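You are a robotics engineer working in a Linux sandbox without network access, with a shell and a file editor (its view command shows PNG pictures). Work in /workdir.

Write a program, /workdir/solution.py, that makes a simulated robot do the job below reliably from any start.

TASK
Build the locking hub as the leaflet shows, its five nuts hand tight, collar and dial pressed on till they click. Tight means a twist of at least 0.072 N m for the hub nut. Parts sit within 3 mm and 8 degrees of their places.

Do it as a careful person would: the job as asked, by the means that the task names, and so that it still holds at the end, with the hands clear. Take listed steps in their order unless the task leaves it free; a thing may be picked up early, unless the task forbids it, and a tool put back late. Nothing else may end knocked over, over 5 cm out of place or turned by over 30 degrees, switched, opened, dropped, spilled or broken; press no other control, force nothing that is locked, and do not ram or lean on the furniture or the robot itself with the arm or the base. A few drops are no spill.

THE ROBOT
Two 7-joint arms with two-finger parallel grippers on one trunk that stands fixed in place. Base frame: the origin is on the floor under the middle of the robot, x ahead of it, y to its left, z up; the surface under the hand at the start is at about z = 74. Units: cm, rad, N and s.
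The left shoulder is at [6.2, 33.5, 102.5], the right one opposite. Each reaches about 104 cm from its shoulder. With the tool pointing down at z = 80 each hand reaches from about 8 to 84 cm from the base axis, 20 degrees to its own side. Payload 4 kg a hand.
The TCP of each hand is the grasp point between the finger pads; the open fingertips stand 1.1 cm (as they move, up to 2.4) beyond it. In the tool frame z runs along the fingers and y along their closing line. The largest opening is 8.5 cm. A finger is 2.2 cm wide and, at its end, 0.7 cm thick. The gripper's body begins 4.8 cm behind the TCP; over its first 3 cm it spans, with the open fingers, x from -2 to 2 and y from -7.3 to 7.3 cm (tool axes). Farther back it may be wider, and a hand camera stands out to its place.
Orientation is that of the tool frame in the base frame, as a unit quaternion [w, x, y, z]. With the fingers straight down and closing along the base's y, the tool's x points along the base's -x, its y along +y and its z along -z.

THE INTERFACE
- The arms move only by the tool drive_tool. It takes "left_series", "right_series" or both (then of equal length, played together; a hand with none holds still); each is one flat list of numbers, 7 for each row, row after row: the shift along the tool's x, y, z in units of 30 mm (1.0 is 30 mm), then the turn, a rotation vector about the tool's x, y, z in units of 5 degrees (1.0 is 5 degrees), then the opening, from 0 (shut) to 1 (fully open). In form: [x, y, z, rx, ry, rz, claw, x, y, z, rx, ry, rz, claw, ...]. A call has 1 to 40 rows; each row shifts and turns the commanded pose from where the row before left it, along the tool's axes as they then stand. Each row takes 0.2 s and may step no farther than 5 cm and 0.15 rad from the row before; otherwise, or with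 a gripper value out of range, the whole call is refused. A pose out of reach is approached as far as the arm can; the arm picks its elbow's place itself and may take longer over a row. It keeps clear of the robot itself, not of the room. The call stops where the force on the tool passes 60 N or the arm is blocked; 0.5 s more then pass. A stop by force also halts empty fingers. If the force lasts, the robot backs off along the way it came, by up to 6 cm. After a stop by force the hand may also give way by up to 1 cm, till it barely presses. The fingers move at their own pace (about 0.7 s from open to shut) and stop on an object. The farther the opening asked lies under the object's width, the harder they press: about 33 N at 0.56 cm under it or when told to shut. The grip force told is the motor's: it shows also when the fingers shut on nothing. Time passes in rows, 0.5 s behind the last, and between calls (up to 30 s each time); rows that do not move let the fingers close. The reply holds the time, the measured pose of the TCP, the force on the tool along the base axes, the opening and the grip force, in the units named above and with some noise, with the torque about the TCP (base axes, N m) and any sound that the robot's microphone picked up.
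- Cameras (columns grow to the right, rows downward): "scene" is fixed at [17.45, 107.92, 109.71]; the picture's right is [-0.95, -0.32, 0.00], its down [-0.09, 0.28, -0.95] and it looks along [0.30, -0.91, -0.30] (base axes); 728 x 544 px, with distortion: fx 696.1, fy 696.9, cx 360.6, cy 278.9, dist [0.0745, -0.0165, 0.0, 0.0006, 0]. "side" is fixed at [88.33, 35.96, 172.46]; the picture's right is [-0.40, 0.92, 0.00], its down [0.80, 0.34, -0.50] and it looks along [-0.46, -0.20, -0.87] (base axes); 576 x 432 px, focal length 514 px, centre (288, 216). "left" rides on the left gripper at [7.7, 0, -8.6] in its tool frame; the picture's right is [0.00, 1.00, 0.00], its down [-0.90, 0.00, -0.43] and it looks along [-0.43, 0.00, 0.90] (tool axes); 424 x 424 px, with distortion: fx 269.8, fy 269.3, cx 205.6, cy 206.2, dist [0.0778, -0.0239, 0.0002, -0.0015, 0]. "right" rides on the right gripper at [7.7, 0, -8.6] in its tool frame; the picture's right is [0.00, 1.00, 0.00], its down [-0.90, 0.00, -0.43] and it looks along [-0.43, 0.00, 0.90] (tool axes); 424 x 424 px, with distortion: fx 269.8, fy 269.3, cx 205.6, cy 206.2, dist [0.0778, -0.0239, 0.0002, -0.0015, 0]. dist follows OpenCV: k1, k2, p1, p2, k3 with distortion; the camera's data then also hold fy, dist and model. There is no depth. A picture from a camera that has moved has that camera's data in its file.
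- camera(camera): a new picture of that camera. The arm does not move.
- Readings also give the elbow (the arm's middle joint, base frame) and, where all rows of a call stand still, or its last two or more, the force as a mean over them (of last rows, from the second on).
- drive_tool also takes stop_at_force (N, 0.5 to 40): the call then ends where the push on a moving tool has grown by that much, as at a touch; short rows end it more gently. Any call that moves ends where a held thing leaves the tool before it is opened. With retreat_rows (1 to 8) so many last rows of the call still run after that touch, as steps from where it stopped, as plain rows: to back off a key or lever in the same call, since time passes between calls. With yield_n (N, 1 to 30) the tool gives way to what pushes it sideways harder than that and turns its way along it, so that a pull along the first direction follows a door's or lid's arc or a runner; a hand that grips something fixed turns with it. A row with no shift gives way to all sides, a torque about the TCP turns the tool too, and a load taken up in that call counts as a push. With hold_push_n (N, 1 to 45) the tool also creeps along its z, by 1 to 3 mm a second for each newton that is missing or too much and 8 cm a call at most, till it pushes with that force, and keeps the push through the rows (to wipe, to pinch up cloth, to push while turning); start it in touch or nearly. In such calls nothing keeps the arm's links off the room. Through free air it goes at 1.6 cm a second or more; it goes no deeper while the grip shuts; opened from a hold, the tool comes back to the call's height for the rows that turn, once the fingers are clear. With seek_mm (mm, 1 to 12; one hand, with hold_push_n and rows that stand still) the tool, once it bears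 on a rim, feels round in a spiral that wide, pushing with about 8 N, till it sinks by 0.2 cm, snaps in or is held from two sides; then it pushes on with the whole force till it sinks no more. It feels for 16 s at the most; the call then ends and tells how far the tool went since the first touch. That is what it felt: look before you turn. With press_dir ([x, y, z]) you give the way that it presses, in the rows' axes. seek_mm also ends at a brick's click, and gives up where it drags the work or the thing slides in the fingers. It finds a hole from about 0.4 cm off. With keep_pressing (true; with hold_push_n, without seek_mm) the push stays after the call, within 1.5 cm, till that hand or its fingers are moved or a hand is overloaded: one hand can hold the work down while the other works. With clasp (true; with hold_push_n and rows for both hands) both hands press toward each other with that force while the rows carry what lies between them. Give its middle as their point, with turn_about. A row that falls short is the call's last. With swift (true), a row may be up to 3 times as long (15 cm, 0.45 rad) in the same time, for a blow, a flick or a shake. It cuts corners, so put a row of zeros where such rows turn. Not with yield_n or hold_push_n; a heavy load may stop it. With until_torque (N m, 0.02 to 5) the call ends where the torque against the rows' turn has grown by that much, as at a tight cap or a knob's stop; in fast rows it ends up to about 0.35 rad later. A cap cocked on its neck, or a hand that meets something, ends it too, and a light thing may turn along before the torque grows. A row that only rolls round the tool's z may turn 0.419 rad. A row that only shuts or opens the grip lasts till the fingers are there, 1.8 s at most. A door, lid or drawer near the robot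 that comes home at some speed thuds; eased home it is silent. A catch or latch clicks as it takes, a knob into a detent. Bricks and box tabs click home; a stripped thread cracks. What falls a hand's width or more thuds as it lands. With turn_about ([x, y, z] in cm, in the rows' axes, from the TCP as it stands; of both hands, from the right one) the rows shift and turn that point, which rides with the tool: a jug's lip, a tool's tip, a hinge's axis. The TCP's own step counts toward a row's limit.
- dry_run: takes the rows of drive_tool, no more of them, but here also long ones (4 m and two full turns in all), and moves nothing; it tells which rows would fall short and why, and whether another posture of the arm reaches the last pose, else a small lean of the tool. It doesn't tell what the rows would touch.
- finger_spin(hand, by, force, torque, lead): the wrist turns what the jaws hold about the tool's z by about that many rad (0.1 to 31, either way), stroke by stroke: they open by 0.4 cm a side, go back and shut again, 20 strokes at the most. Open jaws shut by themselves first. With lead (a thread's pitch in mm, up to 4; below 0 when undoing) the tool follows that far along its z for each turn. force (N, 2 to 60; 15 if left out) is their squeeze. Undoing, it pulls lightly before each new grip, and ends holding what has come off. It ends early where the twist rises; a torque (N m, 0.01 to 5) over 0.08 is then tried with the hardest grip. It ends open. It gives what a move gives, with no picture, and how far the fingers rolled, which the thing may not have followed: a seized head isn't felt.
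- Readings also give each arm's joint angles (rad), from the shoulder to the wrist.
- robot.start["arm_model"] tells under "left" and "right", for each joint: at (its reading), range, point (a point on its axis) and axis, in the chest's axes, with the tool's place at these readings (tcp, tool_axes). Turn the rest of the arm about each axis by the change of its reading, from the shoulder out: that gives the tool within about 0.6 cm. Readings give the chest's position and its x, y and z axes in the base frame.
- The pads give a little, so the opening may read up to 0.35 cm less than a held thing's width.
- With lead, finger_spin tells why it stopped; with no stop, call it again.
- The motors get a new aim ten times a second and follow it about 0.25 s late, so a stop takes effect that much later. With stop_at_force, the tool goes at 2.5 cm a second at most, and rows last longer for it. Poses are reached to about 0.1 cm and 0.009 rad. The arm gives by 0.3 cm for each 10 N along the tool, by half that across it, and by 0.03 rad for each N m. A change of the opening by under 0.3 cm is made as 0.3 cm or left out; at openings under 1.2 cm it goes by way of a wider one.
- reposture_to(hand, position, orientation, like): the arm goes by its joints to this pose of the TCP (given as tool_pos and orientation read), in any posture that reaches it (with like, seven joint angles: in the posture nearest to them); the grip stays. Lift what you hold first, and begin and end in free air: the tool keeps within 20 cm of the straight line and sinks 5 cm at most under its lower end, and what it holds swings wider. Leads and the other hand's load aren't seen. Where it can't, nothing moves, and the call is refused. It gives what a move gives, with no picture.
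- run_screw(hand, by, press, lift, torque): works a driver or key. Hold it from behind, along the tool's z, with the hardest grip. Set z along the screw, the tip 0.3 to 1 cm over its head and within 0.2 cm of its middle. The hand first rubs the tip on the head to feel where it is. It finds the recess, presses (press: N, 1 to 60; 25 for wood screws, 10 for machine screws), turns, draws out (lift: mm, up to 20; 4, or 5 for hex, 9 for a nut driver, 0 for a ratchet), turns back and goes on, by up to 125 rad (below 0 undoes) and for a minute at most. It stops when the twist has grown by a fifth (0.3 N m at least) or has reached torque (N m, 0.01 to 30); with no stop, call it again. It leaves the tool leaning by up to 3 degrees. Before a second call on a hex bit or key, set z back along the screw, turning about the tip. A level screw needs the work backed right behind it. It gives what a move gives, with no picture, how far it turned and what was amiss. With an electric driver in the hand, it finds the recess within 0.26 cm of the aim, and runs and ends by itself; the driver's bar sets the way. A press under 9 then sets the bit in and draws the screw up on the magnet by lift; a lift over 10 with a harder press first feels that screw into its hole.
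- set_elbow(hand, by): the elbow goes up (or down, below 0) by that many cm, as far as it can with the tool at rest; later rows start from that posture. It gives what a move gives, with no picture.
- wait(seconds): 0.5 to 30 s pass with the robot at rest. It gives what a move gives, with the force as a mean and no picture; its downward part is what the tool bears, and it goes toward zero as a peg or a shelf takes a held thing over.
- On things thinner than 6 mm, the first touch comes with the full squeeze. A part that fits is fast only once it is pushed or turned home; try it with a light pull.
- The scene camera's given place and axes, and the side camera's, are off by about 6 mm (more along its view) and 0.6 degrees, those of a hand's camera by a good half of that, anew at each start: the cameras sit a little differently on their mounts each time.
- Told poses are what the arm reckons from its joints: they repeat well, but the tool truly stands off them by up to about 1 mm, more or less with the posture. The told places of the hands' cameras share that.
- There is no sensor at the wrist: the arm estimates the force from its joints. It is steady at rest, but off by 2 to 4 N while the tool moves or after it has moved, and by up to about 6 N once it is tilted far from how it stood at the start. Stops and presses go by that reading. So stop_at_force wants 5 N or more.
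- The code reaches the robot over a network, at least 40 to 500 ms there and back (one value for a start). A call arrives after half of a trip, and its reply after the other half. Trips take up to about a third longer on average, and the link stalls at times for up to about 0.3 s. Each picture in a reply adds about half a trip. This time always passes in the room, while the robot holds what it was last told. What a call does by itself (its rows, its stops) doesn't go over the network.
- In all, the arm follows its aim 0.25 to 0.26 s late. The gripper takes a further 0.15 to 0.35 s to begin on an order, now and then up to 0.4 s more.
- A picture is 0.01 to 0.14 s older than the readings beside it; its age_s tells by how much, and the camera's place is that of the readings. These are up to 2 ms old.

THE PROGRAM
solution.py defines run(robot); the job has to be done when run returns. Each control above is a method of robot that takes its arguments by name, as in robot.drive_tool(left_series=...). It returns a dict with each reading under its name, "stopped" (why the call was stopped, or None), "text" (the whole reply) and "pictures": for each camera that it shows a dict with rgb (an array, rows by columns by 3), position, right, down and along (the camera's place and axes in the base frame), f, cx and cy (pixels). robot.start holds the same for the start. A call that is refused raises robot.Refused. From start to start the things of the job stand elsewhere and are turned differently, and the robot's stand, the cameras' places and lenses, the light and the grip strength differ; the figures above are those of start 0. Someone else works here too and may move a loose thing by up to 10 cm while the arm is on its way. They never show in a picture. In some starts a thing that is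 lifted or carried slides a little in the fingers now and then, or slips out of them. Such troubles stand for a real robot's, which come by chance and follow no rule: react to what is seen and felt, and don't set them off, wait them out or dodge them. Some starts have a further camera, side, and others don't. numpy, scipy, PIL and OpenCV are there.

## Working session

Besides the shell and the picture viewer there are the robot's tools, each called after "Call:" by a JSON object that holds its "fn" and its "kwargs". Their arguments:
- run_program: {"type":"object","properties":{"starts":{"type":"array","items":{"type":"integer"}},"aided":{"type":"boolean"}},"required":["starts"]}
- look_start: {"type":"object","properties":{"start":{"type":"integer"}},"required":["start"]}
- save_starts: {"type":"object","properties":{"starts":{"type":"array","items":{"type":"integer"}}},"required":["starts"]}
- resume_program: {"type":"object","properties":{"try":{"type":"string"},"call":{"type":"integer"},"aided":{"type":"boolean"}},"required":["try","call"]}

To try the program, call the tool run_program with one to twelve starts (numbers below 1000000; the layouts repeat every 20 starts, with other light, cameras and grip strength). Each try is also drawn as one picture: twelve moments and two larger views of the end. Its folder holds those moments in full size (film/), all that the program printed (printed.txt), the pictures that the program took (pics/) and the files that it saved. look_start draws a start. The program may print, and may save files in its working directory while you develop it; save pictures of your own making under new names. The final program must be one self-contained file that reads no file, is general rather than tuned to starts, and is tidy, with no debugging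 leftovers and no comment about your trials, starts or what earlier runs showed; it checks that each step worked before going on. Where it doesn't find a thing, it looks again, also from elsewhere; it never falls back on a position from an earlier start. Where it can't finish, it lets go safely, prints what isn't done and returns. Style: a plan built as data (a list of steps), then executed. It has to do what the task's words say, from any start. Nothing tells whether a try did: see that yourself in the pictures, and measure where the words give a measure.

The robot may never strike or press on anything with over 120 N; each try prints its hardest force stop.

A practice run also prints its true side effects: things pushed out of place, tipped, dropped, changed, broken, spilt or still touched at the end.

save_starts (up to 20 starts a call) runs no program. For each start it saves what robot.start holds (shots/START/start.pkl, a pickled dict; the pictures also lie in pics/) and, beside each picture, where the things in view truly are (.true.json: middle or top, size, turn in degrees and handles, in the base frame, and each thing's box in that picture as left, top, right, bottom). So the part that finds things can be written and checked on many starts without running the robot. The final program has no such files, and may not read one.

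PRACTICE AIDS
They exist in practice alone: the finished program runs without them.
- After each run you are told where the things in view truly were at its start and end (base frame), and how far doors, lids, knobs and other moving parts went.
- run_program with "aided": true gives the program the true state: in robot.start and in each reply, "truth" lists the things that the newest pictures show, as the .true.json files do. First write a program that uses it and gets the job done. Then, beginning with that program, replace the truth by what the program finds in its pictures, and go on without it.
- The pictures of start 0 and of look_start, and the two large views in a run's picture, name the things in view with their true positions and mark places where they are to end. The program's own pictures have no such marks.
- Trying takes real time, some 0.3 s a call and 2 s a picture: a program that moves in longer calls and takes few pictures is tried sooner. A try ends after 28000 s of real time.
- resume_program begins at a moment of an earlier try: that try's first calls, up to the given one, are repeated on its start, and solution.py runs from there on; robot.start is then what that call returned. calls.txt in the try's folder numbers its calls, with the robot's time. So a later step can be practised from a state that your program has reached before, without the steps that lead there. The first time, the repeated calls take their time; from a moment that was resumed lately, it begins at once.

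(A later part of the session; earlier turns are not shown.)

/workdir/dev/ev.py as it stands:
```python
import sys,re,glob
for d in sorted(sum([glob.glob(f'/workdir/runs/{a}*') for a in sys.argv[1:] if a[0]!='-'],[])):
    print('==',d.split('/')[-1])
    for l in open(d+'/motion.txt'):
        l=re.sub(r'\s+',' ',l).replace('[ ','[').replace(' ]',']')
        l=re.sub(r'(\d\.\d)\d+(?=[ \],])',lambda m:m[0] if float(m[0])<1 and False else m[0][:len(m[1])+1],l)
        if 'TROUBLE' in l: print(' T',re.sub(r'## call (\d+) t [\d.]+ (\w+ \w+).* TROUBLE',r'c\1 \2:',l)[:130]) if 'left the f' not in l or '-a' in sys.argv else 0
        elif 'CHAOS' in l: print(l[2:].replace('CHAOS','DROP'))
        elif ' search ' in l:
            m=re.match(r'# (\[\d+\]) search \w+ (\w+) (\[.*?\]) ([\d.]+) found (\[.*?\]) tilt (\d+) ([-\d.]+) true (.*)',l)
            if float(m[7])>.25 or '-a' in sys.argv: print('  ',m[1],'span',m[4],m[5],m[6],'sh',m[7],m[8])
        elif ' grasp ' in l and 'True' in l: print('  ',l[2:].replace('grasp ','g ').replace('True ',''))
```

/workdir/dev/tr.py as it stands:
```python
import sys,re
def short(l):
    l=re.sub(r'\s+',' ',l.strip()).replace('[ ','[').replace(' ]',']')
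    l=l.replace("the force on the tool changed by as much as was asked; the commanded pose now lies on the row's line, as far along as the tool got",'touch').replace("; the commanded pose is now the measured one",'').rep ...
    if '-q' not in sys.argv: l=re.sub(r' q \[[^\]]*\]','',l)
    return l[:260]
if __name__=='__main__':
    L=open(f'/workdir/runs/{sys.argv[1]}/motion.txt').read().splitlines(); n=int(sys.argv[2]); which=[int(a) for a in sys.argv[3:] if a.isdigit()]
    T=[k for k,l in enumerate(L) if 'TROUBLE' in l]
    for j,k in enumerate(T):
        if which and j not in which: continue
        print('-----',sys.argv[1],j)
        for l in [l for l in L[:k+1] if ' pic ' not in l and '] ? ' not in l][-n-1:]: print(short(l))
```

Call:
{"fn": "run_program", "kwargs": {"starts": [102,103,104,105,106,107,108,109,110,111,112,113], "aided": true}}

```text
start 102: the program ran to its end; ended at 1666 s after 561 calls; force stops 0; side effects: none; picture: runs/026_start102/film.png
truly, at the start (base frame, cm): thrust washer middle [54.4, -15.8, 77.2], turned -105.0 degrees; drive gear middle [27.9, 34.5, 75.2], turned -53.0 degrees; clutch ring middle [50.6, 32.0, 74.7], turned 109.0 degrees; hub body middle [27.9, 17.9, 75.7], turned 71.0 degrees; hub cover middle [47.3, 45.2, 74.6], turned 154.0 degrees; stud spacer middle [51.1, -5.2, 77.2], turned -105.0 degrees; stud spacer middle [49.8, -10.0, 77.2], turned -105.0 degrees; stud spacer middle [48.5, -14.8, 77.2], turned -105.0 degrees; stud spacer middle [57.4, -5.7, 77.2], turned -105.0 degrees; stud spacer middle [56.2, -9.9, 77.2], turned -105.0 degrees; retaining collar middle [35.3, 43.8, 74.4], turned -32.0 degrees; hub nut middle [31.3, -10.0, 74.6], turned -153.0 degrees; hub nut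 middle [43.6, -30.7, 74.6], turned 170.0 degrees; hub nut middle [24.9, 7.3, 74.6], turned 102.0 degrees; hub nut middle [27.6, -11.4, 74.6], turned 149.0 degrees; hub nut middle [46.0, -25.7, 74.6], turned 147.0 degrees
truly, at the end (base frame, cm): thrust washer middle [42.5, 11.0, 79.4], turned -121.0 degrees; drive gear middle [42.5, 11.0, 80.8], turned -113.0 degrees; clutch ring middle [42.5, 11.0, 81.3], turned 101.0 degrees; hub body middle [42.5, 11.1, 80.9], turned 54.0 degrees; hub cover middle [42.5, 11.0, 83.2], turned 126.0 degrees; stud spacer middle [43.9, 15.2, 84.0], turned -121.0 degrees; stud spacer middle [46.9, 11.0, 84.0], turned -121.0 degrees; stud spacer middle [43.9, 6.8, 84.0], turned -121.0 degrees; stud spacer middle [38.9, 13.6, 84.0], turned -106.0 degrees; stud spacer middle [38.9, 8.5, 84.0], turned -108.0 degrees; retaining collar middle [42.5, 11.0, 82.4], turned -63.0 degrees; hub nut middle [43.9, 15.2, 84.9], turned -114.0 degrees; hub nut middle [38.9, 13.6, 84.9], turned -87.0 degrees; hub nut middle [43.9, 6.8, 84.9], turned 151.0 degrees; hub nut middle [38.9, 8.4, 84.9], turned 126.0 degrees; hub nut middle [46.9, 11.0, 84.9], turned 126.0 degrees
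nut onto stud 3, hand tight: the hub nut has slid in the fingers
The hub is built.

start 103: the program ran to its end; ended at 1756 s after 504 calls; force stops 0; side effects: none; picture: runs/026_start103/film.png
truly, at the start (base frame, cm): thrust washer middle [55.2, -33.1, 77.2], turned -104.0 degrees; drive gear middle [38.8, -19.0, 75.2], turned 94.0 degrees; clutch ring middle [29.1, -4.8, 74.7], turned 96.0 degrees; hub body middle [53.0, 11.4, 75.7], turned -72.0 degrees; hub cover middle [51.1, 30.9, 74.6], turned -163.0 degrees; stud spacer middle [51.7, -22.5, 77.2], turned -104.0 degrees; stud spacer middle [50.5, -27.3, 77.2], turned -104.0 degrees; stud spacer middle [49.2, -32.1, 77.2], turned -104.0 degrees; stud spacer middle [58.0, -22.8, 77.2], turned -104.0 degrees; stud spacer middle [56.9, -27.1, 77.2], turned -104.0 degrees; retaining collar middle [34.5, 27.2, 74.4], turned -68.0 degrees; hub nut middle [34.3, 8.6, 74.6], turned 111.0 degrees; hub nut middle [29.0, 14.7, 74.6], turned 119.0 degrees; hub nut middle [32.2, -27.1, 74.6], turned 178.0 degrees; hub nut middle [41.0, 9.7, 74.6], turned 174.0 degrees; hub nut middle [56.9, -2.0, 74.6], turned -134.0 degrees
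truly, at the end (base frame, cm): thrust washer middle [47.5, -4.0, 79.4], turned -122.0 degrees; drive gear middle [47.5, -3.9, 80.8], turned 91.0 degrees; clutch ring middle [47.5, -4.0, 81.3], turned 58.0 degrees; hub body middle [47.5, -4.0, 80.9], turned -90.0 degrees; hub cover middle [47.5, -3.9, 83.2], turned -162.0 degrees; stud spacer middle [51.9, -3.9, 84.0], turned -21.0 degrees; stud spacer middle [44.0, -6.5, 84.0], turned -21.0 degrees; stud spacer middle [43.9, -1.4, 84.0], turned -35.0 degrees; stud spacer middle [48.8, 0.2, 84.0], turned -95.0 degrees; stud spacer middle [48.9, -8.2, 84.0], turned -105.0 degrees; retaining collar middle [47.5, -4.0, 82.4], turned -75.0 degrees; hub nut middle [48.9, -8.2, 84.9], turned 79.0 degrees; hub nut middle [43.9, -1.4, 84.9], turned 78.0 degrees; hub nut middle [51.9, -4.0, 84.9], turned -174.0 degrees; hub nut middle [48.9, 0.2, 84.9], turned 139.0 degrees; hub nut middle [43.9, -6.6, 84.9], turned -168.0 degrees
The hub is built.

start 104: the program ran to its end; ended at 1755 s after 588 calls; force stops 0; side effects: none; picture: runs/026_start104/film.png
truly, at the start (base frame, cm): thrust washer middle [65.9, -16.0, 77.2], turned -87.0 degrees; drive gear middle [43.0, 26.2, 75.2], turned -121.0 degrees; clutch ring middle [46.6, 38.5, 74.7], turned -30.0 degrees; hub body middle [60.2, 30.3, 75.7], turned -80.0 degrees; hub cover middle [65.3, 50.0, 74.6], turned 48.0 degrees; stud spacer middle [59.5, -6.9, 77.2], turned -87.0 degrees; stud spacer middle [59.7, -11.9, 77.2], turned -87.0 degrees; stud spacer middle [59.9, -16.9, 77.2], turned -87.0 degrees; stud spacer middle [65.6, -5.4, 77.2], turned -87.0 degrees; stud spacer middle [65.8, -9.8, 77.2], turned -87.0 degrees; retaining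 collar middle [41.6, 13.6, 74.4], turned -153.0 degrees; hub nut middle [58.8, 21.5, 74.6], turned -22.0 degrees; hub nut middle [52.8, -27.7, 74.6], turned -70.0 degrees; hub nut middle [64.9, 1.2, 74.6], turned 47.0 degrees; hub nut middle [68.3, 4.7, 74.6], turned 87.0 degrees; hub nut middle [61.0, -23.5, 74.6], turned -76.0 degrees
truly, at the end (base frame, cm): thrust washer middle [57.5, 11.0, 79.4], turned -58.0 degrees; drive gear middle [57.5, 11.0, 80.8], turned -129.0 degrees; clutch ring middle [57.5, 11.0, 81.3], turned -50.0 degrees; hub body middle [57.5, 11.0, 80.9], turned -90.0 degrees; hub cover middle [57.5, 11.0, 83.2], turned -18.0 degrees; stud spacer middle [54.0, 13.6, 84.0], turned -109.0 degrees; stud spacer middle [61.9, 11.0, 84.0], turned -104.0 degrees; stud spacer middle [54.0, 8.5, 84.0], turned -120.0 degrees; stud spacer middle [58.8, 15.2, 84.0], turned -108.0 degrees; stud spacer middle [58.9, 6.8, 84.0], turned -108.0 degrees; retaining collar middle [57.5, 11.0, 82.4], turned -137.0 degrees; hub nut middle [53.9, 8.4, 84.9], turned -35.0 degrees; hub nut middle [53.9, 13.6, 84.9], turned -56.0 degrees; hub nut middle [58.9, 15.2, 84.9], turned 6.0 degrees; hub nut middle [58.9, 6.8, 84.9], turned -31.0 degrees; hub nut middle [61.9, 11.0, 84.9], turned -51.0 degrees
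hub cover over the studs: the hub cover has left the fingers
nut onto stud 3, hand tight: the hub nut has left the fingers
The hub is built.

start 105: the program ran to its end; ended at 1566 s after 458 calls; force stops 0; side effects: none; picture: runs/026_start105/film.png
truly, at the start (base frame, cm): thrust washer middle [53.9, -21.3, 77.2], turned -96.0 degrees; drive gear middle [60.0, 4.4, 75.2], turned -116.0 degrees; clutch ring middle [38.9, 50.3, 74.7], turned 155.0 degrees; hub body middle [47.5, 23.8, 75.7], turned -68.0 degrees; hub cover middle [54.4, 44.2, 74.6], turned -108.0 degrees; stud spacer middle [49.0, -11.3, 77.2], turned -96.0 degrees; stud spacer middle [48.4, -16.2, 77.2], turned -96.0 degrees; stud spacer middle [47.9, -21.2, 77.2], turned -96.0 degrees; stud spacer middle [55.3, -10.7, 77.2], turned -96.0 degrees; stud spacer middle [54.8, -15.1, 77.2], turned -96.0 degrees; retaining collar middle [63.1, 29.1, 74.4], turned 9.0 degrees; hub nut middle [31.7, 3.8, 74.6], turned 127.0 degrees; hub nut middle [31.7, -1.8, 74.6], turned -82.0 degrees; hub nut middle [74.8, -22.9, 74.6], turned 173.0 degrees; hub nut middle [62.7, -19.1, 74.6], turned 23.0 degrees; hub nut middle [43.9, -4.6, 74.6], turned 109.0 degrees
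truly, at the end (base frame, cm): thrust washer middle [47.4, 6.0, 79.4], turned -20.0 degrees; drive gear middle [47.5, 6.0, 80.8], turned 179.0 degrees; clutch ring middle [47.5, 6.0, 81.3], turned 111.0 degrees; hub body middle [47.5, 6.0, 80.9], turned -90.0 degrees; hub cover middle [47.5, 6.0, 83.2], turned -162.0 degrees; stud spacer middle [51.9, 6.0, 84.0], turned -19.0 degrees; stud spacer middle [43.9, 3.4, 84.0], turned -20.0 degrees; stud spacer middle [48.8, 1.8, 84.0], turned 14.0 degrees; stud spacer middle [43.9, 8.7, 84.0], turned -20.0 degrees; stud spacer middle [48.8, 10.3, 84.0], turned -36.0 degrees; retaining collar middle [47.5, 6.0, 82.4], turned 35.0 degrees; hub nut middle [48.9, 10.2, 84.9], turned 77.0 degrees; hub nut middle [43.9, 8.6, 84.9], turned -115.0 degrees; hub nut middle [48.9, 1.8, 84.9], turned -175.0 degrees; hub nut middle [51.9, 6.0, 84.9], turned 4.0 degrees; hub nut middle [43.9, 3.4, 84.9], turned 17.0 degrees
The hub is built.

start 106: the program ran to its end; ended at 1508 s after 483 calls; force stops 0; side effects: none; picture: runs/026_start106/film.png
truly, at the start (base frame, cm): thrust washer middle [57.2, -28.0, 77.2], turned -90.0 degrees; drive gear middle [32.0, 36.5, 75.2], turned -79.0 degrees; clutch ring middle [36.5, 24.9, 74.7], turned 109.0 degrees; hub body middle [51.2, 16.7, 75.7], turned 54.0 degrees; hub cover middle [58.2, 33.0, 74.6], turned 175.0 degrees; stud spacer middle [51.2, -18.6, 77.2], turned -90.0 degrees; stud spacer middle [51.2, -23.6, 77.2], turned -90.0 degrees; stud spacer middle [51.2, -28.6, 77.2], turned -90.0 degrees; stud spacer middle [57.4, -17.4, 77.2], turned -90.0 degrees; stud spacer middle [57.4, -21.8, 77.2], turned -90.0 degrees; retaining collar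 middle [44.0, 34.3, 74.4], turned 0.0 degrees; hub nut middle [57.5, 0.0, 74.6], turned -37.0 degrees; hub nut middle [34.2, -2.0, 74.6], turned -90.0 degrees; hub nut middle [62.5, -5.7, 74.6], turned -92.0 degrees; hub nut middle [27.2, 11.3, 74.6], turned -68.0 degrees; hub nut middle [28.3, 3.6, 74.6], turned -54.0 degrees
truly, at the end (base frame, cm): thrust washer middle [47.5, 1.0, 79.4], turned -44.0 degrees; drive gear middle [47.5, 1.0, 80.8], turned -97.0 degrees; clutch ring middle [47.6, 1.0, 81.3], turned 112.0 degrees; hub body middle [47.5, 1.0, 80.9], turned -18.0 degrees; hub cover middle [47.5, 1.0, 83.2], turned 126.0 degrees; stud spacer middle [44.0, -1.5, 84.0], turned -20.0 degrees; stud spacer middle [48.9, -3.2, 84.0], turned -36.0 degrees; stud spacer middle [51.9, 1.1, 84.0], turned -36.0 degrees; stud spacer middle [44.0, 3.6, 84.0], turned -34.0 degrees; stud spacer middle [48.9, 5.2, 84.0], turned -37.0 degrees; retaining collar middle [47.5, 1.0, 82.4], turned -20.0 degrees; hub nut middle [43.9, -1.6, 84.9], turned -163.0 degrees; hub nut middle [51.9, 1.0, 84.9], turned -174.0 degrees; hub nut middle [43.9, 3.6, 84.9], turned -114.0 degrees; hub nut middle [48.9, 5.2, 84.9], turned -104.0 degrees; hub nut middle [48.9, -3.2, 84.9], turned -101.0 degrees
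The hub is built.

start 107: the program ran to its end; ended at 1388 s after 456 calls; force stops 1, the hardest at 60 N; side effects: none; picture: runs/026_start107/film.png
truly, at the start (base frame, cm): thrust washer middle [65.6, -27.0, 77.2], turned -72.0 degrees; drive gear middle [37.1, -8.0, 75.2], turned 176.0 degrees; clutch ring middle [36.4, 33.8, 74.7], turned 27.0 degrees; hub body middle [58.5, 41.9, 75.7], turned -79.0 degrees; hub cover middle [35.1, 14.4, 74.6], turned -177.0 degrees; stud spacer middle [56.9, -20.0, 77.2], turned -72.0 degrees; stud spacer middle [58.5, -24.8, 77.2], turned -72.0 degrees; stud spacer middle [60.1, -29.5, 77.2], turned -72.0 degrees; stud spacer middle [62.4, -16.9, 77.2], turned -72.0 degrees; stud spacer middle [63.8, -21.1, 77.2], turned -72.0 degrees; retaining collar middle [46.9, 19.5, 74.4], turned 76.0 degrees; hub nut middle [63.1, -8.5, 74.6], turned 138.0 degrees; hub nut middle [57.6, -10.1, 74.6], turned 138.0 degrees; hub nut middle [38.5, -22.7, 74.6], turned 55.0 degrees; hub nut middle [36.6, -31.0, 74.6], turned 4.0 degrees; hub nut middle [42.2, -42.0, 74.6], turned 178.0 degrees
truly, at the end (base frame, cm): thrust washer middle [52.5, 1.0, 79.4], turned -59.0 degrees; drive gear middle [52.5, 1.0, 80.8], turned 150.0 degrees; clutch ring middle [52.5, 1.0, 81.3], turned 7.0 degrees; hub body middle [52.5, 1.0, 80.9], turned -90.0 degrees; hub cover middle [52.6, 1.0, 83.2], turned -162.0 degrees; stud spacer middle [49.0, 3.6, 84.0], turned -72.0 degrees; stud spacer middle [49.0, -1.6, 84.0], turned -72.0 degrees; stud spacer middle [53.9, -3.1, 84.0], turned -35.0 degrees; stud spacer middle [53.9, 5.2, 84.0], turned -68.0 degrees; stud spacer middle [56.9, 1.0, 84.0], turned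 -71.0 degrees; retaining collar middle [52.5, 1.0, 82.4], turned 82.0 degrees; hub nut middle [53.9, 5.2, 84.9], turned -114.0 degrees; hub nut middle [48.9, -1.6, 84.9], turned -55.0 degrees; hub nut middle [56.9, 1.0, 84.9], turned 66.0 degrees; hub nut middle [53.9, -3.2, 84.9], turned 66.0 degrees; hub nut middle [48.9, 3.6, 84.9], turned -174.0 degrees
The hub is built.

start 108: the program ran to its end; ended at 1662 s after 488 calls; force stops 0; side effects: none; picture: runs/026_start108/film.png
truly, at the start (base frame, cm): thrust washer middle [49.8, -21.2, 77.2], turned -107.0 degrees; drive gear middle [31.5, 21.4, 75.2], turned 85.0 degrees; clutch ring middle [35.4, 4.9, 74.7], turned -75.0 degrees; hub body middle [51.4, 26.6, 75.7], turned -71.0 degrees; hub cover middle [53.3, 51.4, 74.6], turned 164.0 degrees; stud spacer middle [46.8, -10.4, 77.2], turned -107.0 degrees; stud spacer middle [45.4, -15.2, 77.2], turned -107.0 degrees; stud spacer middle [43.9, -20.0, 77.2], turned -107.0 degrees; stud spacer middle [53.1, -11.1, 77.2], turned -107.0 degrees; stud spacer middle [51.8, -15.3, 77.2], turned -107.0 degrees; retaining collar middle [35.2, 54.2, 74.4], turned -159.0 degrees; hub nut middle [27.9, 7.1, 74.6], turned -128.0 degrees; hub nut middle [65.8, 2.1, 74.6], turned 49.0 degrees; hub nut middle [27.8, -17.1, 74.6], turned -163.0 degrees; hub nut middle [27.8, -5.9, 74.6], turned -68.0 degrees; hub nut middle [36.8, -2.0, 74.6], turned -81.0 degrees
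truly, at the end (base frame, cm): thrust washer middle [47.5, 11.0, 79.4], turned -58.0 degrees; drive gear middle [47.5, 11.0, 80.8], turned 101.0 degrees; clutch ring middle [47.5, 11.1, 81.3], turned -15.0 degrees; hub body middle [47.5, 11.0, 80.9], turned -162.0 degrees; hub cover middle [47.5, 11.0, 83.2], turned 125.0 degrees; stud spacer middle [43.9, 13.7, 84.0], turned -106.0 degrees; stud spacer middle [48.9, 6.9, 84.0], turned -108.0 degrees; stud spacer middle [44.0, 8.5, 84.0], turned -121.0 degrees; stud spacer middle [48.9, 15.3, 84.0], turned -87.0 degrees; stud spacer middle [51.9, 11.0, 84.0], turned -108.0 degrees; retaining collar middle [47.5, 11.0, 82.4], turned 147.0 degrees; hub nut middle [48.9, 15.2, 84.9], turned -88.0 degrees; hub nut middle [43.9, 8.4, 84.9], turned 91.0 degrees; hub nut middle [48.9, 6.8, 84.9], turned -174.0 degrees; hub nut middle [43.9, 13.6, 84.9], turned -147.0 degrees; hub nut middle [51.9, 11.0, 84.9], turned -114.0 degrees
drive gear onto the shaft: the drive gear is not where it was seen
The hub is built.

start 109: the program ran to its end; ended at 1594 s after 570 calls; force stops 0; side effects: none; picture: runs/026_start109/film.png
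truly, at the start (base frame, cm): thrust washer middle [55.8, -23.1, 77.2], turned -68.0 degrees; drive gear middle [55.8, 9.7, 75.2], turned 99.0 degrees; clutch ring middle [51.5, 20.5, 74.7], turned 157.0 degrees; hub body middle [44.0, 32.7, 75.7], turned 93.0 degrees; hub cover middle [29.2, 20.3, 74.6], turned -14.0 degrees; stud spacer middle [46.7, -16.6, 77.2], turned -68.0 degrees; stud spacer middle [48.6, -21.2, 77.2], turned -68.0 degrees; stud spacer middle [50.4, -25.8, 77.2], turned -68.0 degrees; stud spacer middle [52.0, -13.1, 77.2], turned -68.0 degrees; stud spacer middle [53.6, -17.2, 77.2], turned -68.0 degrees; retaining collar middle [22.5, 8.9, 74.4], turned 26.0 degrees; hub nut middle [29.1, -8.3, 74.6], turned 62.0 degrees; hub nut middle [36.2, -28.2, 74.6], turned 158.0 degrees; hub nut middle [35.0, -35.7, 74.6], turned -120.0 degrees; hub nut middle [26.8, -0.4, 74.6], turned 127.0 degrees; hub nut middle [51.3, -34.2, 74.6], turned -28.0 degrees
truly, at the end (base frame, cm): thrust washer middle [42.5, 1.0, 79.4], turned -58.0 degrees; drive gear middle [42.5, 1.0, 80.8], turned 107.0 degrees; clutch ring middle [42.5, 1.0, 81.3], turned 160.0 degrees; hub body middle [42.5, 1.0, 80.9], turned 54.0 degrees; hub cover middle [42.5, 1.0, 83.2], turned -18.0 degrees; stud spacer middle [43.8, -3.2, 84.0], turned -37.0 degrees; stud spacer middle [46.9, 1.0, 84.0], turned -36.0 degrees; stud spacer middle [38.9, -1.6, 84.0], turned -37.0 degrees; stud spacer middle [43.8, 5.3, 84.0], turned -54.0 degrees; stud spacer middle [39.0, 3.6, 84.0], turned -37.0 degrees; retaining collar middle [42.5, 1.0, 82.4], turned 68.0 degrees; hub nut middle [43.9, -3.2, 84.9], turned 8.0 degrees; hub nut middle [38.9, 3.6, 84.9], turned 126.0 degrees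; hub nut middle [38.9, -1.6, 84.9], turned -113.0 degrees; hub nut middle [46.9, 1.0, 84.9], turned 67.0 degrees; hub nut middle [43.9, 5.2, 84.9], turned 8.0 degrees
drive gear onto the shaft: the drive gear is not where it was seen
drive gear onto the shaft: the drive gear has left the fingers
nut onto stud 4, hand tight: the hub nut has slid in the fingers
nut onto stud 4, hand tight: the hub nut has left the fingers
The hub is built.

start 110: the program ran to its end; ended at 1898 s after 660 calls; force stops 0; side effects: none; picture: runs/026_start110/film.png
truly, at the start (base frame, cm): thrust washer middle [49.9, -21.7, 77.2], turned -96.0 degrees; drive gear middle [33.0, -1.3, 75.2], turned -166.0 degrees; clutch ring middle [31.3, 40.5, 74.7], turned -67.0 degrees; hub body middle [42.7, 26.3, 75.7], turned -38.0 degrees; hub cover middle [51.7, 42.1, 74.6], turned -6.0 degrees; stud spacer middle [45.0, -11.7, 77.2], turned -96.0 degrees; stud spacer middle [44.5, -16.6, 77.2], turned -96.0 degrees; stud spacer middle [43.9, -21.6, 77.2], turned -96.0 degrees; stud spacer middle [51.3, -11.2, 77.2], turned -96.0 degrees; stud spacer middle [50.8, -15.5, 77.2], turned -96.0 degrees; retaining collar middle [29.5, 31.9, 74.4], turned -16.0 degrees; hub nut middle [28.0, -26.6, 74.6], turned 164.0 degrees; hub nut middle [32.1, 6.0, 74.6], turned 95.0 degrees; hub nut middle [57.8, 11.3, 74.6], turned 75.0 degrees; hub nut middle [25.5, 5.2, 74.6], turned 60.0 degrees; hub nut middle [53.1, 8.3, 74.6], turned -19.0 degrees
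truly, at the end (base frame, cm): thrust washer middle [42.5, 11.0, 79.4], turned -121.0 degrees; drive gear middle [42.5, 11.0, 80.8], turned -154.0 degrees; clutch ring middle [42.5, 11.0, 81.3], turned -98.0 degrees; hub body middle [42.5, 11.1, 80.9], turned -18.0 degrees; hub cover middle [42.5, 11.0, 83.2], turned -18.0 degrees; stud spacer middle [43.9, 15.3, 84.0], turned 12.0 degrees; stud spacer middle [38.9, 13.7, 84.0], turned 14.0 degrees; stud spacer middle [46.9, 11.1, 84.0], turned -2.0 degrees; stud spacer middle [43.8, 6.9, 84.0], turned -119.0 degrees; stud spacer middle [39.0, 8.5, 84.0], turned -107.0 degrees; retaining collar middle [42.5, 11.0, 82.4], turned -63.0 degrees; hub nut middle [43.9, 15.2, 84.9], turned -53.0 degrees; hub nut middle [43.9, 6.8, 84.9], turned 105.0 degrees; hub nut middle [38.9, 13.6, 84.9], turned 93.0 degrees; hub nut middle [46.9, 11.0, 84.9], turned 93.0 degrees; hub nut middle [38.9, 8.4, 84.9], turned -88.0 degrees
nut onto stud 2, hand tight: the hub nut has left the fingers
nut onto stud 2, hand tight: the fingers met something beside the hub nut
nut onto stud 2, hand tight: the fingers met something beside the hub nut
The hub is built.

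start 111: the program ran to its end; ended at 2200 s after 686 calls; force stops 0; side effects: none; picture: runs/026_start111/film.png
truly, at the start (base frame, cm): thrust washer middle [47.2, -25.8, 77.2], turned -78.0 degrees; drive gear middle [31.8, 36.7, 75.2], turned 18.0 degrees; clutch ring middle [33.0, 21.1, 74.7], turned 66.0 degrees; hub body middle [45.3, 21.0, 75.7], turned -91.0 degrees; hub cover middle [48.0, 42.9, 74.6], turned -147.0 degrees; stud spacer middle [39.4, -17.8, 77.2], turned -78.0 degrees; stud spacer middle [40.4, -22.7, 77.2], turned -78.0 degrees; stud spacer middle [41.5, -27.6, 77.2], turned -78.0 degrees; stud spacer middle [45.2, -15.4, 77.2], turned -78.0 degrees; stud spacer middle [46.1, -19.7, 77.2], turned -78.0 degrees; retaining collar middle [28.5, 44.7, 74.4], turned -31.0 degrees; hub nut middle [27.5, 6.7, 74.6], turned -57.0 degrees; hub nut middle [25.2, -0.9, 74.6], turned -175.0 degrees; hub nut middle [29.7, -17.7, 74.6], turned 17.0 degrees; hub nut middle [30.5, -36.0, 74.6], turned -147.0 degrees; hub nut middle [23.2, 9.8, 74.6], turned -100.0 degrees
truly, at the end (base frame, cm): thrust washer middle [42.5, 1.1, 79.4], turned -58.0 degrees; drive gear middle [42.5, 1.0, 80.8], turned -2.0 degrees; clutch ring middle [42.5, 1.0, 81.3], turned 80.0 degrees; hub body middle [42.5, 1.1, 80.9], turned -90.0 degrees; hub cover middle [42.4, 1.0, 83.2], turned -162.0 degrees; stud spacer middle [46.9, 1.1, 84.0], turned -107.0 degrees; stud spacer middle [39.0, 3.6, 84.0], turned -108.0 degrees; stud spacer middle [43.8, -3.1, 84.0], turned -109.0 degrees; stud spacer middle [43.9, 5.3, 84.0], turned -88.0 degrees; stud spacer middle [38.9, -1.5, 84.0], turned -109.0 degrees; retaining collar middle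 [42.5, 1.0, 82.4], turned -132.0 degrees; hub nut middle [43.9, 5.2, 84.9], turned -104.0 degrees; hub nut middle [46.9, 1.0, 84.9], turned 126.0 degrees; hub nut middle [38.9, 3.6, 84.9], turned 7.0 degrees; hub nut middle [38.9, -1.6, 84.9], turned -114.0 degrees; hub nut middle [43.9, -3.2, 84.9], turned -163.0 degrees
retaining collar onto the shaft, till it clicks: no click was heard
retaining collar onto the shaft, till it clicks: it is not in sight
The hub is built.

start 112: the program ran to its end; ended at 1487 s after 457 calls; force stops 0; side effects: none; picture: runs/026_start112/film.png
truly, at the start (base frame, cm): thrust washer middle [62.5, -21.3, 77.2], turned -75.0 degrees; drive gear middle [40.8, -12.7, 75.2], turned 48.0 degrees; clutch ring middle [30.4, 13.6, 74.7], turned 137.0 degrees; hub body middle [63.8, 14.1, 75.7], turned -81.0 degrees; hub cover middle [50.8, 35.5, 74.6], turned 146.0 degrees; stud spacer middle [54.3, -13.7, 77.2], turned -75.0 degrees; stud spacer middle [55.6, -18.6, 77.2], turned -75.0 degrees; stud spacer middle [56.9, -23.4, 77.2], turned -75.0 degrees; stud spacer middle [60.0, -11.0, 77.2], turned -75.0 degrees; stud spacer middle [61.1, -15.2, 77.2], turned -75.0 degrees; retaining collar middle [36.5, 38.9, 74.4], turned 47.0 degrees; hub nut middle [48.3, 17.9, 74.6], turned -93.0 degrees; hub nut middle [70.6, -28.0, 74.6], turned 111.0 degrees; hub nut middle [39.5, -21.2, 74.6], turned 104.0 degrees; hub nut middle [44.2, -25.7, 74.6], turned 114.0 degrees; hub nut middle [41.5, -1.6, 74.6], turned 119.0 degrees
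truly, at the end (base frame, cm): thrust washer middle [52.5, 1.0, 79.4], turned -57.0 degrees; drive gear middle [52.5, 1.0, 80.8], turned 32.0 degrees; clutch ring middle [52.5, 1.1, 81.3], turned 164.0 degrees; hub body middle [52.5, 1.1, 80.9], turned -90.0 degrees; hub cover middle [52.6, 1.0, 83.2], turned 126.0 degrees; stud spacer middle [56.8, 1.1, 84.0], turned -69.0 degrees; stud spacer middle [48.9, 3.6, 84.0], turned -72.0 degrees; stud spacer middle [53.9, -3.2, 84.0], turned -72.0 degrees; stud spacer middle [49.0, -1.6, 84.0], turned -72.0 degrees; stud spacer middle [53.9, 5.2, 84.0], turned -73.0 degrees; retaining collar middle [52.5, 1.0, 82.4], turned 16.0 degrees; hub nut middle [53.9, -3.2, 84.9], turned -160.0 degrees; hub nut middle [53.9, 5.2, 84.9], turned 126.0 degrees; hub nut middle [48.9, 3.6, 84.9], turned 67.0 degrees; hub nut middle [56.9, 1.0, 84.9], turned 106.0 degrees; hub nut middle [48.9, -1.6, 84.9], turned 41.0 degrees
The hub is built.

start 113: the program ran to its end; ended at 1747 s after 518 calls; force stops 0; side effects: none; picture: runs/026_start113/film.png
truly, at the start (base frame, cm): thrust washer middle [56.0, -24.0, 77.2], turned -97.0 degrees; drive gear middle [42.7, 17.8, 75.2], turned -62.0 degrees; clutch ring middle [49.4, 36.0, 74.7], turned -95.0 degrees; hub body middle [60.0, 23.0, 75.7], turned 24.0 degrees; hub cover middle [63.1, 45.0, 74.6], turned 83.0 degrees; stud spacer middle [51.2, -13.9, 77.2], turned -97.0 degrees; stud spacer middle [50.6, -18.9, 77.2], turned -97.0 degrees; stud spacer middle [50.0, -23.9, 77.2], turned -97.0 degrees; stud spacer middle [57.5, -13.5, 77.2], turned -97.0 degrees; stud spacer middle [56.9, -17.9, 77.2], turned -97.0 degrees; retaining collar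 middle [47.8, 26.6, 74.4], turned -169.0 degrees; hub nut middle [36.3, 10.5, 74.6], turned 89.0 degrees; hub nut middle [39.3, -2.2, 74.6], turned 11.0 degrees; hub nut middle [69.8, -28.6, 74.6], turned -145.0 degrees; hub nut middle [39.9, -7.5, 74.6], turned 78.0 degrees; hub nut middle [62.3, -3.3, 74.6], turned 166.0 degrees
truly, at the end (base frame, cm): thrust washer middle [52.5, 6.0, 79.4], turned -56.0 degrees; drive gear middle [52.5, 6.0, 80.8], turned -82.0 degrees; clutch ring middle [52.5, 6.0, 81.3], turned -115.0 degrees; hub body middle [52.6, 6.0, 80.9], turned 54.0 degrees; hub cover middle [52.6, 6.1, 83.2], turned 54.0 degrees; stud spacer middle [48.9, 3.4, 84.0], turned -36.0 degrees; stud spacer middle [48.9, 8.6, 84.0], turned -20.0 degrees; stud spacer middle [53.9, 1.8, 84.0], turned -20.0 degrees; stud spacer middle [53.8, 10.3, 84.0], turned -54.0 degrees; stud spacer middle [56.9, 6.1, 84.0], turned -37.0 degrees; retaining collar middle [52.5, 6.0, 82.4], turned 180.0 degrees; hub nut middle [53.9, 10.2, 84.9], turned 88.0 degrees; hub nut middle [48.9, 8.6, 84.9], turned -55.0 degrees; hub nut middle [53.9, 1.8, 84.9], turned -116.0 degrees; hub nut middle [56.9, 6.0, 84.9], turned 61.0 degrees; hub nut middle [48.9, 3.4, 84.9], turned 89.0 degrees
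nut onto stud 5, hand tight: the hub nut has left the fingers
The hub is built.
```

```bash
cd /workdir; python dev/ev.py 026 -a | cut -c1-150 | grep -v 'sh 0\.[012]' ; cat > dev/pr.py <<'EOF'
import sys,re,math,glob
for d in sorted(sum([glob.glob(f'/workdir/runs/{a}*') for a in sys.argv[1:]],[])):
    L=open(d+'/motion.txt').read().splitlines(); out=[]
    for k,l in enumerate(L):
        if '] press ' in l:
            m=re.search(r't[\d.]+ (\w) pose \[(.*?)\] err \[(.*?)\] gap ([\d.]+) F (\[.*?\]) ([\d.]+) .*force.: (\d+)',L[k-1])
            p=[float(x) for x in m[2].split()]; e=[float(x) for x in m[3].split()]; c,s=math.cos(p[5]),math.sin(p[5])
            out.append('%s%s z%.2f y%.2f g%s%s'%(m[1],m[7],e[2]-4,-s*e[0]+c*e[1],m[4],'*' if 'snap' in L[k-1] else ''))
    print(d[-8:],' | '.join(out))
EOF
python dev/pr.py 026; grep -n '60 N\|passed\|over' runs/026_start107/motion.txt | grep -v '^.*## ' | cut -c1-400 | head
```

```text
== 026_start102
 T c396 nut onto: the hub nut has slid in the fingers 
   [116] span 2.3 [27.74 -1.78 74.65] 0 sh 0.77 ([27.7, -1.8, 74.6], 0) 
== 026_start103
   [110] g right [57.58 -1.81 78.04 0.01 -0.11 -2.98] 0.12 0.0 [3.5 0. 0.] 
   [115] span 4.8 [56.76 -1.87 74.65] 0 sh 0.66 ([56.9, -2.0, 74.6], 0) 
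   [116] g left [56.93 -1.67 78.16 -0.45 0.21 1.13] 0.5 0.0 [3.38 0.90 0.] 
   [121] span 4.8 [59.91 -1.08 74.65] 0 sh 0.68 ([60.0, -1.2, 74.6], 0) 
== 026_start104
 T c169 hub cover: the hub cover has left the fingers 
   [59] span 6.88 [65.52 50.01 74.6] 0 sh 0.80 ([65.5, 50.0, 74.6], 0) 
 T c369 nut onto: the hub nut has left the fingers 
   [114] span 2.3 [53.58 -26.24 74.65] 0 sh 0.71 ([53.6, -26.2, 74.6], 0) 
   [127] g left [65.04 0.63 76.44 -0. 0. 1.83] 1.47 1.6 
   [132] span 2.88 [48.10 -6.04 74.65] 0 sh 0.79 ([48.1, -6.1, 74.6], 0) 
   [139] g left [58.78 21.96 76.57 -0.25 -0.00 4.71] 1.02 1.6 
   [144] span 2.88 [57.91 27.95 74.65] 0 sh 0.72 ([57.9, 28.0, 74.6], 0) 
== 026_start105
== 026_start106
   [109] g left [58.01 -0.03 76.58 -0.00 0.25 3.16] 1.02 1.6 
   [114] span 2.88 [62. 18.07 74.65] 0 sh 0.68 ([62.0, 18.0, 74.6], 0) 
== 026_start107
== 026_start108
 T c66 drive gear: the drive gear is not where it was seen 
   [34] span 4.3 [33.62 16.42 75.2] 0 sh 0.78 ([33.7, 16.4, 75.2], 0) 
== 026_start109
 T c66 drive gear: the drive gear is not where it was seen 
   [34] span 4.3 [57.44 2.03 75.2] 0 sh 0.74 ([57.4, 2.0, 75.2], 0) 
 T c99 drive gear: the drive gear has left the fingers 
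   [47] span 4.3 [57.30 1.93 75.2] 0 sh 0.76 ([57.3, 1.9, 75.2], 0) 
 T c486 nut onto: the hub nut has slid in the fingers 
 T c490 nut onto: the hub nut has left the fingers 
   [146] span 2.3 [34.97 -35.88 74.65] 0 sh 0.72 ([35.0, -35.9, 74.6], 0) 
== 026_start110
 T c395 nut onto: the hub nut has left the fingers 
   [116] span 2.3 [27.89 -22.90 74.78] 102 sh 0.67 ([27.9, -22.9, 74.7], 99) 
   [116] g right [27.74 -23.56 78.39 -0.11 -0.03 -1.27] 0.12 0.0 [-0.90 -3.38 0.] 
   [120] span 4.8 [28.01 -22.81 74.75] 101 sh 0.68 ([28.0, -22.8, 74.7], 99) 
   [120] g right [27.83 -23.54 78.37 -0.11 -0.03 -1.27] 0.12 0.0 [-0.90 -3.38 0.] 
   [124] span 4.8 [27.85 -23.06 74.79] 96 sh 0.65 ([27.9, -23.1, 74.8], 92) 
   [124] g right [28.44 -23.15 76.58 -0. 0. -3.29] 2.89 1.6 
 T c472 nut onto: the fingers met something beside the hub nut 
   [134] span 2.3 [27.90 -23.08 74.8] 91 sh 0.61 ([27.9, -23.1, 74.8], 92) 
   [134] g right [28.49 -23.17 76.59 -0. 0. -3.28] 2.66 1.6 
 T c502 nut onto: the fingers met something beside the hub nut 
   [144] span 2.3 [27.86 -23.08 74.77] 93 sh 0.66 ([27.9, -23.1, 74.8], 92) 
   [144] g right [28.46 -23.16 76.56 -0. 0. -3.26] 2.77 1.6 
   [148] span 2.88 [61.87 -16.33 74.65] 0 sh 0.57 ([61.9, -16.3, 74.6], 0) 
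   [155] g left [53.66 8.1 76.44 -0. 0. 2.84] 1.47 1.6 
   [160] span 2.88 [58.02 21.96 74.65] 0 sh 0.78 ([58.0, 22.0, 74.6], 0) 
== 026_start111
 T c147 retaining collar: no click was heard 
   [51] span 13.0 [42.19 1.06 82.75] 18 sh 0.41 ([42.2, 1.1, 82.9], 16) 
   [55] span 2.0 [42.02 1.10 83.10] 27 sh 0.3 ([42.2, 1.1, 82.9], 16) 
 T c214 retaining collar: it is not in sight 
   [81] span 13.0 [42.2 1.04 82.79] 18 sh 0.41 ([42.2, 1.1, 82.9], 16) 
   [85] span 2.0 [42.18 1.07 82.79] 17 sh 0.45 ([42.2, 1.1, 82.9], 16) 
   [101] g right [42.18 1.07 84.77 -0. 0. -0.33] 1.35 3.8 
   [105] span 4.09 [50.02 -38.07 74.4] 0 sh 0.84 ([50.0, -38.0, 74.4], 0) 
   [179] g right [30.81 -35.65 76.58 -0.19 0.15 -2.24] 1.02 1.6 
   [184] span 2.88 [43.86 -38.05 74.65] 0 sh 0.77 ([43.9, -38.0, 74.6], 0) 
== 026_start112
== 026_start113
 T c357 nut onto: the hub nut has left the fingers 
   [108] span 2.3 [72.30 -31.46 74.70] 92 sh 0.61 ([72.3, -31.5, 74.8], 92) 
   [108] g right [71.73 -31.59 76.61 0.07 -0.29 -2.90] 3.62 1.6 
   [112] span 2.88 [64.09 -33.29 74.65] 0 sh 0.68 ([64.1, -33.3, 74.6], 0) 
start102 l25 z0.11 y-0.29 g2.95 | l40 z-0.09 y-0.10 g3.48* | r25 z-0.03 y0.06 g1.8*
start103 l25 z0.06 y-0.09 g3.52* | r25 z-0.02 y0.08 g1.76*
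start104 l25 z0.09 y-0.05 g2.92* | r25 z0.02 y-0.01 g1.8*
start105 l25 z0.12 y-0.10 g2.32* | r25 z0.04 y-0.03 g1.08*
start106 l25 z0.06 y-0.02 g2.96* | r25 z0.05 y0.06 g1.8*
start107 l25 z-0.06 y-0.31 g3.88* | r25 z0.04 y0.05 g1.8*
start108 l25 z0.07 y-0.09 g2.9* | r25 z0.00 y-0.01 g1.05*
start109 l25 z0.04 y-0.25 g3.68 | l40 z0.15 y-0.40 g2.84 | l40 z-0.05 y-0.07 g4.2* | r25 z0.01 y0.02 g1.04*
start110 r25 z0.02 y0.09 g3.04* | r25 z-0.04 y0.11 g1.8*
start111 l25 z0.04 y-0.09 g3.16 | l40 z-0.01 y-0.03 g3.35 | l40 z0.00 y-0.16 g3.35 | r25 z0.02 y0.02 g2.97* | r25 z-0.05 y0.02 g1.81*
start112 l25 z0.05 y-0.04 g2.92* | r25 z-0.04 y0.11 g1.8*
start113 l25 z0.07 y-0.07 g2.89* | r25 z0.01 y0.12 g1.77*
48:# [17] ? hub cover [35.   14.25] 0.974 [35.194 14.386 73.996  0.     0.    -0.26 ] 0.933
61:# [17] things ('-', ([75.8, -4.4, -0. ]), 1.0) ('-', ([ 61.6, -23.7,  5. ]), 1.0) ('washer', ([ 65.6, -27. ,  5. ]), 1.0) ('spacer', ([ 56.9, -19.9,  5. ]), 0.94) ('spacer', ([ 58.5, -24.7,  5. ]), 0.97) ('spacer', ([ 60. , -29.5,  5. ]), 1.0) ('spacer', ([ 62.4, -16.8,  5. ]), 0.97) ('spacer', ([ 63.8, -21. ,  5. ]), 0.97) ('b body', ([58.6, 41.9, 0.2]), 0.93) (' cover', ([35.2, 14.4, -0.3]), 
213:c136 t204.6 l pose [52.81   0.92  85.08   0.002 -0.003  1.254] err [ 0.294 -0.086  3.944  0.002 -0.003  0.001] gap 3.88 F [2.2, 0.0, 0.3] 0.0 q [0.564, 0.789, -0.066, 1.323, 0.059, 1.031, 1.244] {'stop_at_force': 25} | heard: snap stops so far: 1, the hardest at 60 N stopped in row 10 (left hand): the force on the tool passed its limit at 60 N (the readings are from after the stop); the comman
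215:c137 t205.9 l pose [52.79   0.95  86.93   0.002 -0.003  1.254] err [-0.02  0.03  0.05  0.    0.    0.  ] gap 3.32 F [0.0, -0.2, -0.4] 0.0 q [0.564, 0.764, -0.07, 1.307, 0.061, 1.07, 1.244] {} | stops so far: 1, the hardest at 60 N
216:c138 t206.9 l pose [52.77   0.96  88.44   0.002 -0.003  1.254] err [-0.02  0.01  0.01  0.    0.   -0.  ] gap 3.32 F [-1.1, -0.4, 0.5] 0.0 q [0.562, 0.747, -0.073, 1.288, 0.061, 1.107, 1.244] {} | stops so far: 1, the hardest at 60 N
218:c139 t210.3 l pose [54.26  41.19  83.63  -0.003 -0.     1.736] err [-0.081  0.051 -0.138 -0.003 -0.    -0.001] gap 3.32 F [-0.6, -1.3, 1.4] 0.0 q [-0.161, 0.658, 0.019, 1.655, -0.021, 0.829, 1.595] {} | stops so far: 1, the hardest at 60 N
222:c141 t211.8 l pose [54.4   40.89  81.68   0.    -0.003  1.768] err [ 0.097 -0.079 -0.088  0.    -0.003  0.005] gap 3.32 F [0.2, 1.2, 2.1] 0.1 q [-0.147, 0.691, 0.028, 1.669, -0.026, 0.782, 1.56] {} | stops so far: 1, the hardest at 60 N
223:c142 t212.9 l pose [54.2   40.95  80.24   0.    -0.003  1.758] err [-0.103 -0.019  0.072  0.    -0.003 -0.005] gap 3.32 F [-1.6, 0.2, 3.0] 0.0 q [-0.138, 0.712, 0.045, 1.686, -0.044, 0.745, 1.588] {'stop_at_force': 8} | stops so far: 1, the hardest at 60 N
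226:c144 t215.1 l pose [54.3   40.94  77.89  -0.002  0.007  1.776] err [ 0.017 -0.009 -0.078 -0.002  0.007  0.003] gap 3.32 F [-0.1, 0.5, 2.3] 0.1 q [-0.136, 0.759, 0.045, 1.686, -0.049, 0.705, 1.573] {'stop_at_force': 8} | stops so far: 1, the hardest at 60 N
227:c145 t216.2 l pose [54.29  40.95  77.92  -0.001  0.006  1.776] err [ 0.007  0.001 -0.048 -0.001  0.006  0.003] gap 2.17 F [-0.1, 0.9, 2.3] 34.6 q [-0.136, 0.757, 0.045, 1.688, -0.049, 0.702, 1.573] {} | stops so far: 1, the hardest at 60 N
```

```bash
cd /workdir && python dev/tr.py 026_start111 36 0 | cut -c1-200; grep -l 'hold_push' runs/00*/printed.txt runs/01*/motion.txt 2>/dev/null | head; ls runs | head -30 | tr '\n' ' '
```

```text
----- 026_start111 0
# [38] held [0.091 0.014 -2.518 0. -0.041 0.] 0.765 3.75
c121 t229.8 l pose [28.47 44.68 81.18 -0. 0. 1.996] err [0.02 0.04 -0.016 -0. 0. 0.] gap 3.75 F [-0.5, -1.7, -1.3] 37.4 {} |
c122 t236.7 l pose [42.48 0.96 89.5 -0.031 0.012 1.26] err [-0.02 -0.027 -0.1 0.008 -0. 0.003] gap 3.75 F [-0.4, -1.4, -0.6] 36.8 {} |
# true in hand [0.019 -0.041 -2.5] tilt 2 yaw -2.534
# [39] held [0.101 0.017 -2.533 0. -0.047 0.] 0.762 3.75
c124 t239.2 l pose [42.57 1.06 86.88 -0.051 0.012 1.253] err [0.065 0.069 0.045 -0.006 -0.002 -0.004] gap 3.75 F [0.7, -2.7, -0.1] 36.8 {'stop_at_force': 8} |
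# true in hand [0.061 -0.039 -2.48] tilt 3 yaw -2.527
# [40] held [0.117 0.013 -2.542 0.001 -0.051 0.] 0.777 3.75
# [40] hub now [0.008 0.026 -0.06 0. 0. 0.] 0.773
c126 t241.4 l pose [42.44 0.94 86.17 -0.045 0.014 1.258] err [-0.066 -0.074 -0.015 0.004 -0.001 0.001] gap 3.75 F [0.1, -2.1, 0.3] 36.9 {'stop_at_force': 8} |
c127 t242.7 l pose [42.59 1.02 85.82 -0.046 0.016 1.258] err [0.084 0.006 0.035 0.002 0.001 0.001] gap 3.75 F [-0.2, -1.9, -0.3] 36.5 {'stop_at_force': 8} |
# [40] miss [0.084 0.006 0.035 0.002 0.001 0.001]
c128 t244.8 l pose [42.51 1.07 84.68 -0.055 0.017 1.26] err [0.004 0.056 -0.055 -0.006 0.002 0.003] gap 3.75 F [0.3, 1.3, 2.0] 36.5 {'stop_at_force': 10} |
# [40] lowered [0.004 0.056 -0.055 -0.006 0.002 0.003]
c129 t246.4 l pose [42.4 1.01 84.69 -0.055 0.017 1.26] err [-0.106 -0.004 -0.045 -0.006 0.002 0.003] gap 4.56 F [-0.4, -1.1, 0.2] 0.1 {} |
c130 t247.7 l pose [42.52 1.07 86.65 -0.056 0.016 1.26] err [0.086 -0.047 0. -0.002 -0.001 0.] gap 4.56 F [-1.0, -1.2, -0.6] 0.0 {} |
c131 t249.1 l pose [42.47 1.05 88.61 -0.056 0.016 1.263] err [-0.05 -0.02 0.103 -0. -0. 0.003] gap 8.53 F [0.0, -2.1, -1.5] 0.0 {} |
c132 t250.4 l pose [42.47 1.04 90.4 0.001 -0.002 1.103] err [-0.014 0.06 -0.1 0.001 -0.002 -0.008] gap 8.53 F [0.7, -1.1, -0.3] 0.0 {} |
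# [41] seated retaining collar [-0.015 0.011 0.019 -0.002 -0.005 0.] 0.811
c134 t252.9 l pose [42.48 0.95 89.58 0.006 0.002 1.26] err [-0.004 -0.03 -0.056 0.006 0.002 0.003] gap 3.35 F [0.0, -1.3, 0.1] 0.1 {} |
c135 t255.1 l pose [42.46 1.01 86.36 -0.002 -0.001 1.26] err [-0.024 0.03 0.024 -0.002 -0.001 0.003] gap 3.35 F [0.1, -1.4, 0.5] 0.0 {'stop_at_force': 8} |
c136 t256.6 l pose [42.55 0.96 85.65 -0.002 -0.001 1.251] err [0.066 -0.02 0.014 -0.002 -0.001 -0.005] gap 3.35 F [-0.1, -1.8, 1.2] 0.1 {'stop_at_force': 8} |
c137 t260.2 l pose [42.55 0.88 85.18 0.001 0.008 1.253] err [0.066 -0.1 4.044 0.001 0.008 -0.004] gap 3.16 F [-0.7, 0.5, 12.5] 7.7 {'stop_at_force': 25} | stopped in row 13 (left hand): touch
# [41] press 25 [0.066 -0.1 0.044 0.001 0.008 -0.004]
c138 t261.9 l pose [42.54 0.95 86.29 -0. -0.003 1.26] err [-0.01 0.07 -0.69 -0.002 -0.011 0.007] gap 3.32 F [0.4, -1.6, -0.8] 0.0 {} |
c139 t263.0 l pose [42.47 0.93 86.38 -0.005 0.004 1.253] err [-0.014 -0.05 0.044 -0.005 0.004 -0.004] gap 3.32 F [-0.4, -2.3, -0.4] 0.1 {'stop_at_force': 8} |
c140 t264.5 l pose [42.48 1.05 85.58 0.001 -0.004 1.251] err [-0.004 0.07 -0.056 0.001 -0.004 -0.005] gap 3.32 F [-0.7, -1.2, 0.7] 0.1 {'stop_at_force': 8} |
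c141 t268.6 l pose [42.53 1.01 85.13 0.003 0.007 1.254] err [0.046 0.03 3.994 0.003 0.007 -0.003] gap 3.35 F [-0.5, -1.0, 4.4] 1.2 {'stop_at_force': 40} | stopped in row 16 (left hand): touch
# [41] press 40 [0.046 0.03 -0.006 0.003 0.007 -0.003]
c142 t270.4 l pose [42.49 1.05 86.67 0.004 0.008 1.254] err [-0.04 0.04 -0.26 0.002 0.001 0.] gap 3.32 F [0.2, -1.3, -1.3] 0.0 {} |
c143 t271.6 l pose [42.46 0.97 86.36 0.001 -0.004 1.263] err [-0.024 -0.01 0.024 0.001 -0.004 0.006] gap 3.32 F [-0.2, -0.7, -0.1] 0.1 {'stop_at_force': 8} |
c144 t273.1 l pose [42.54 0.97 85.61 0.001 -0.004 1.254] err [0.056 -0.01 -0.026 0.001 -0.004 -0.003] gap 3.32 F [-0.1, -1.1, 0.0] 0.1 {'stop_at_force': 8} |
c145 t275.3 l pose [42.65 0.98 85.14 -0.004 0.009 1.253] err [0.166 -0. 4.004 -0.004 0.009 -0.004] gap 3.35 F [-0.8, 0.2, 3.0] 0.5 {'stop_at_force': 40} | stopped in row 7 (left hand): touch
# [41] press 40 [0.166 -0. 0.004 -0.004 0.009 -0.004]
c146 t277.0 l pose [42.53 0.91 86.87 -0.005 0.006 1.253] err [-0.12 -0.07 -0.07 -0. -0.003 0.] gap 3.32 F [-0.8, -1.8, -1.9] 0.1 {} |
c147 t278.4 l pose [42.57 0.96 88.39 -0.005 0.006 1.253] err [0.04 0.05 0.02 0. 0. 0.] gap 3.32 F [-0.9, -0.5, -0.8] 0.1 {} |
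## call 147 t 278.4 retaining collar onto the shaft, till it clicks TROUBLE no click was heard
runs/010_start0/motion.txt
runs/011_start0/motion.txt
runs/014_start61/motion.txt
runs/014_start63/motion.txt
runs/015_start62/motion.txt
runs/015_start64/motion.txt
runs/015_start65/motion.txt
runs/015_start66/motion.txt
runs/015_start68/motion.txt
runs/016_start69/motion.txt
002_start0 003_start0 004_start0 005_start21 005_start22 005_start23 005_start24 005_start25 005_start26 005_start27 005_start28 005_start29 005_start31 005_start34 005_start39 006_start0 006_start20 006_start40 007_start0 008_start0 009_start0 010_start0 011_start0 012_start41 012_start42 012_start43 012_start44 012_start45 012_start46 012_start47 
```

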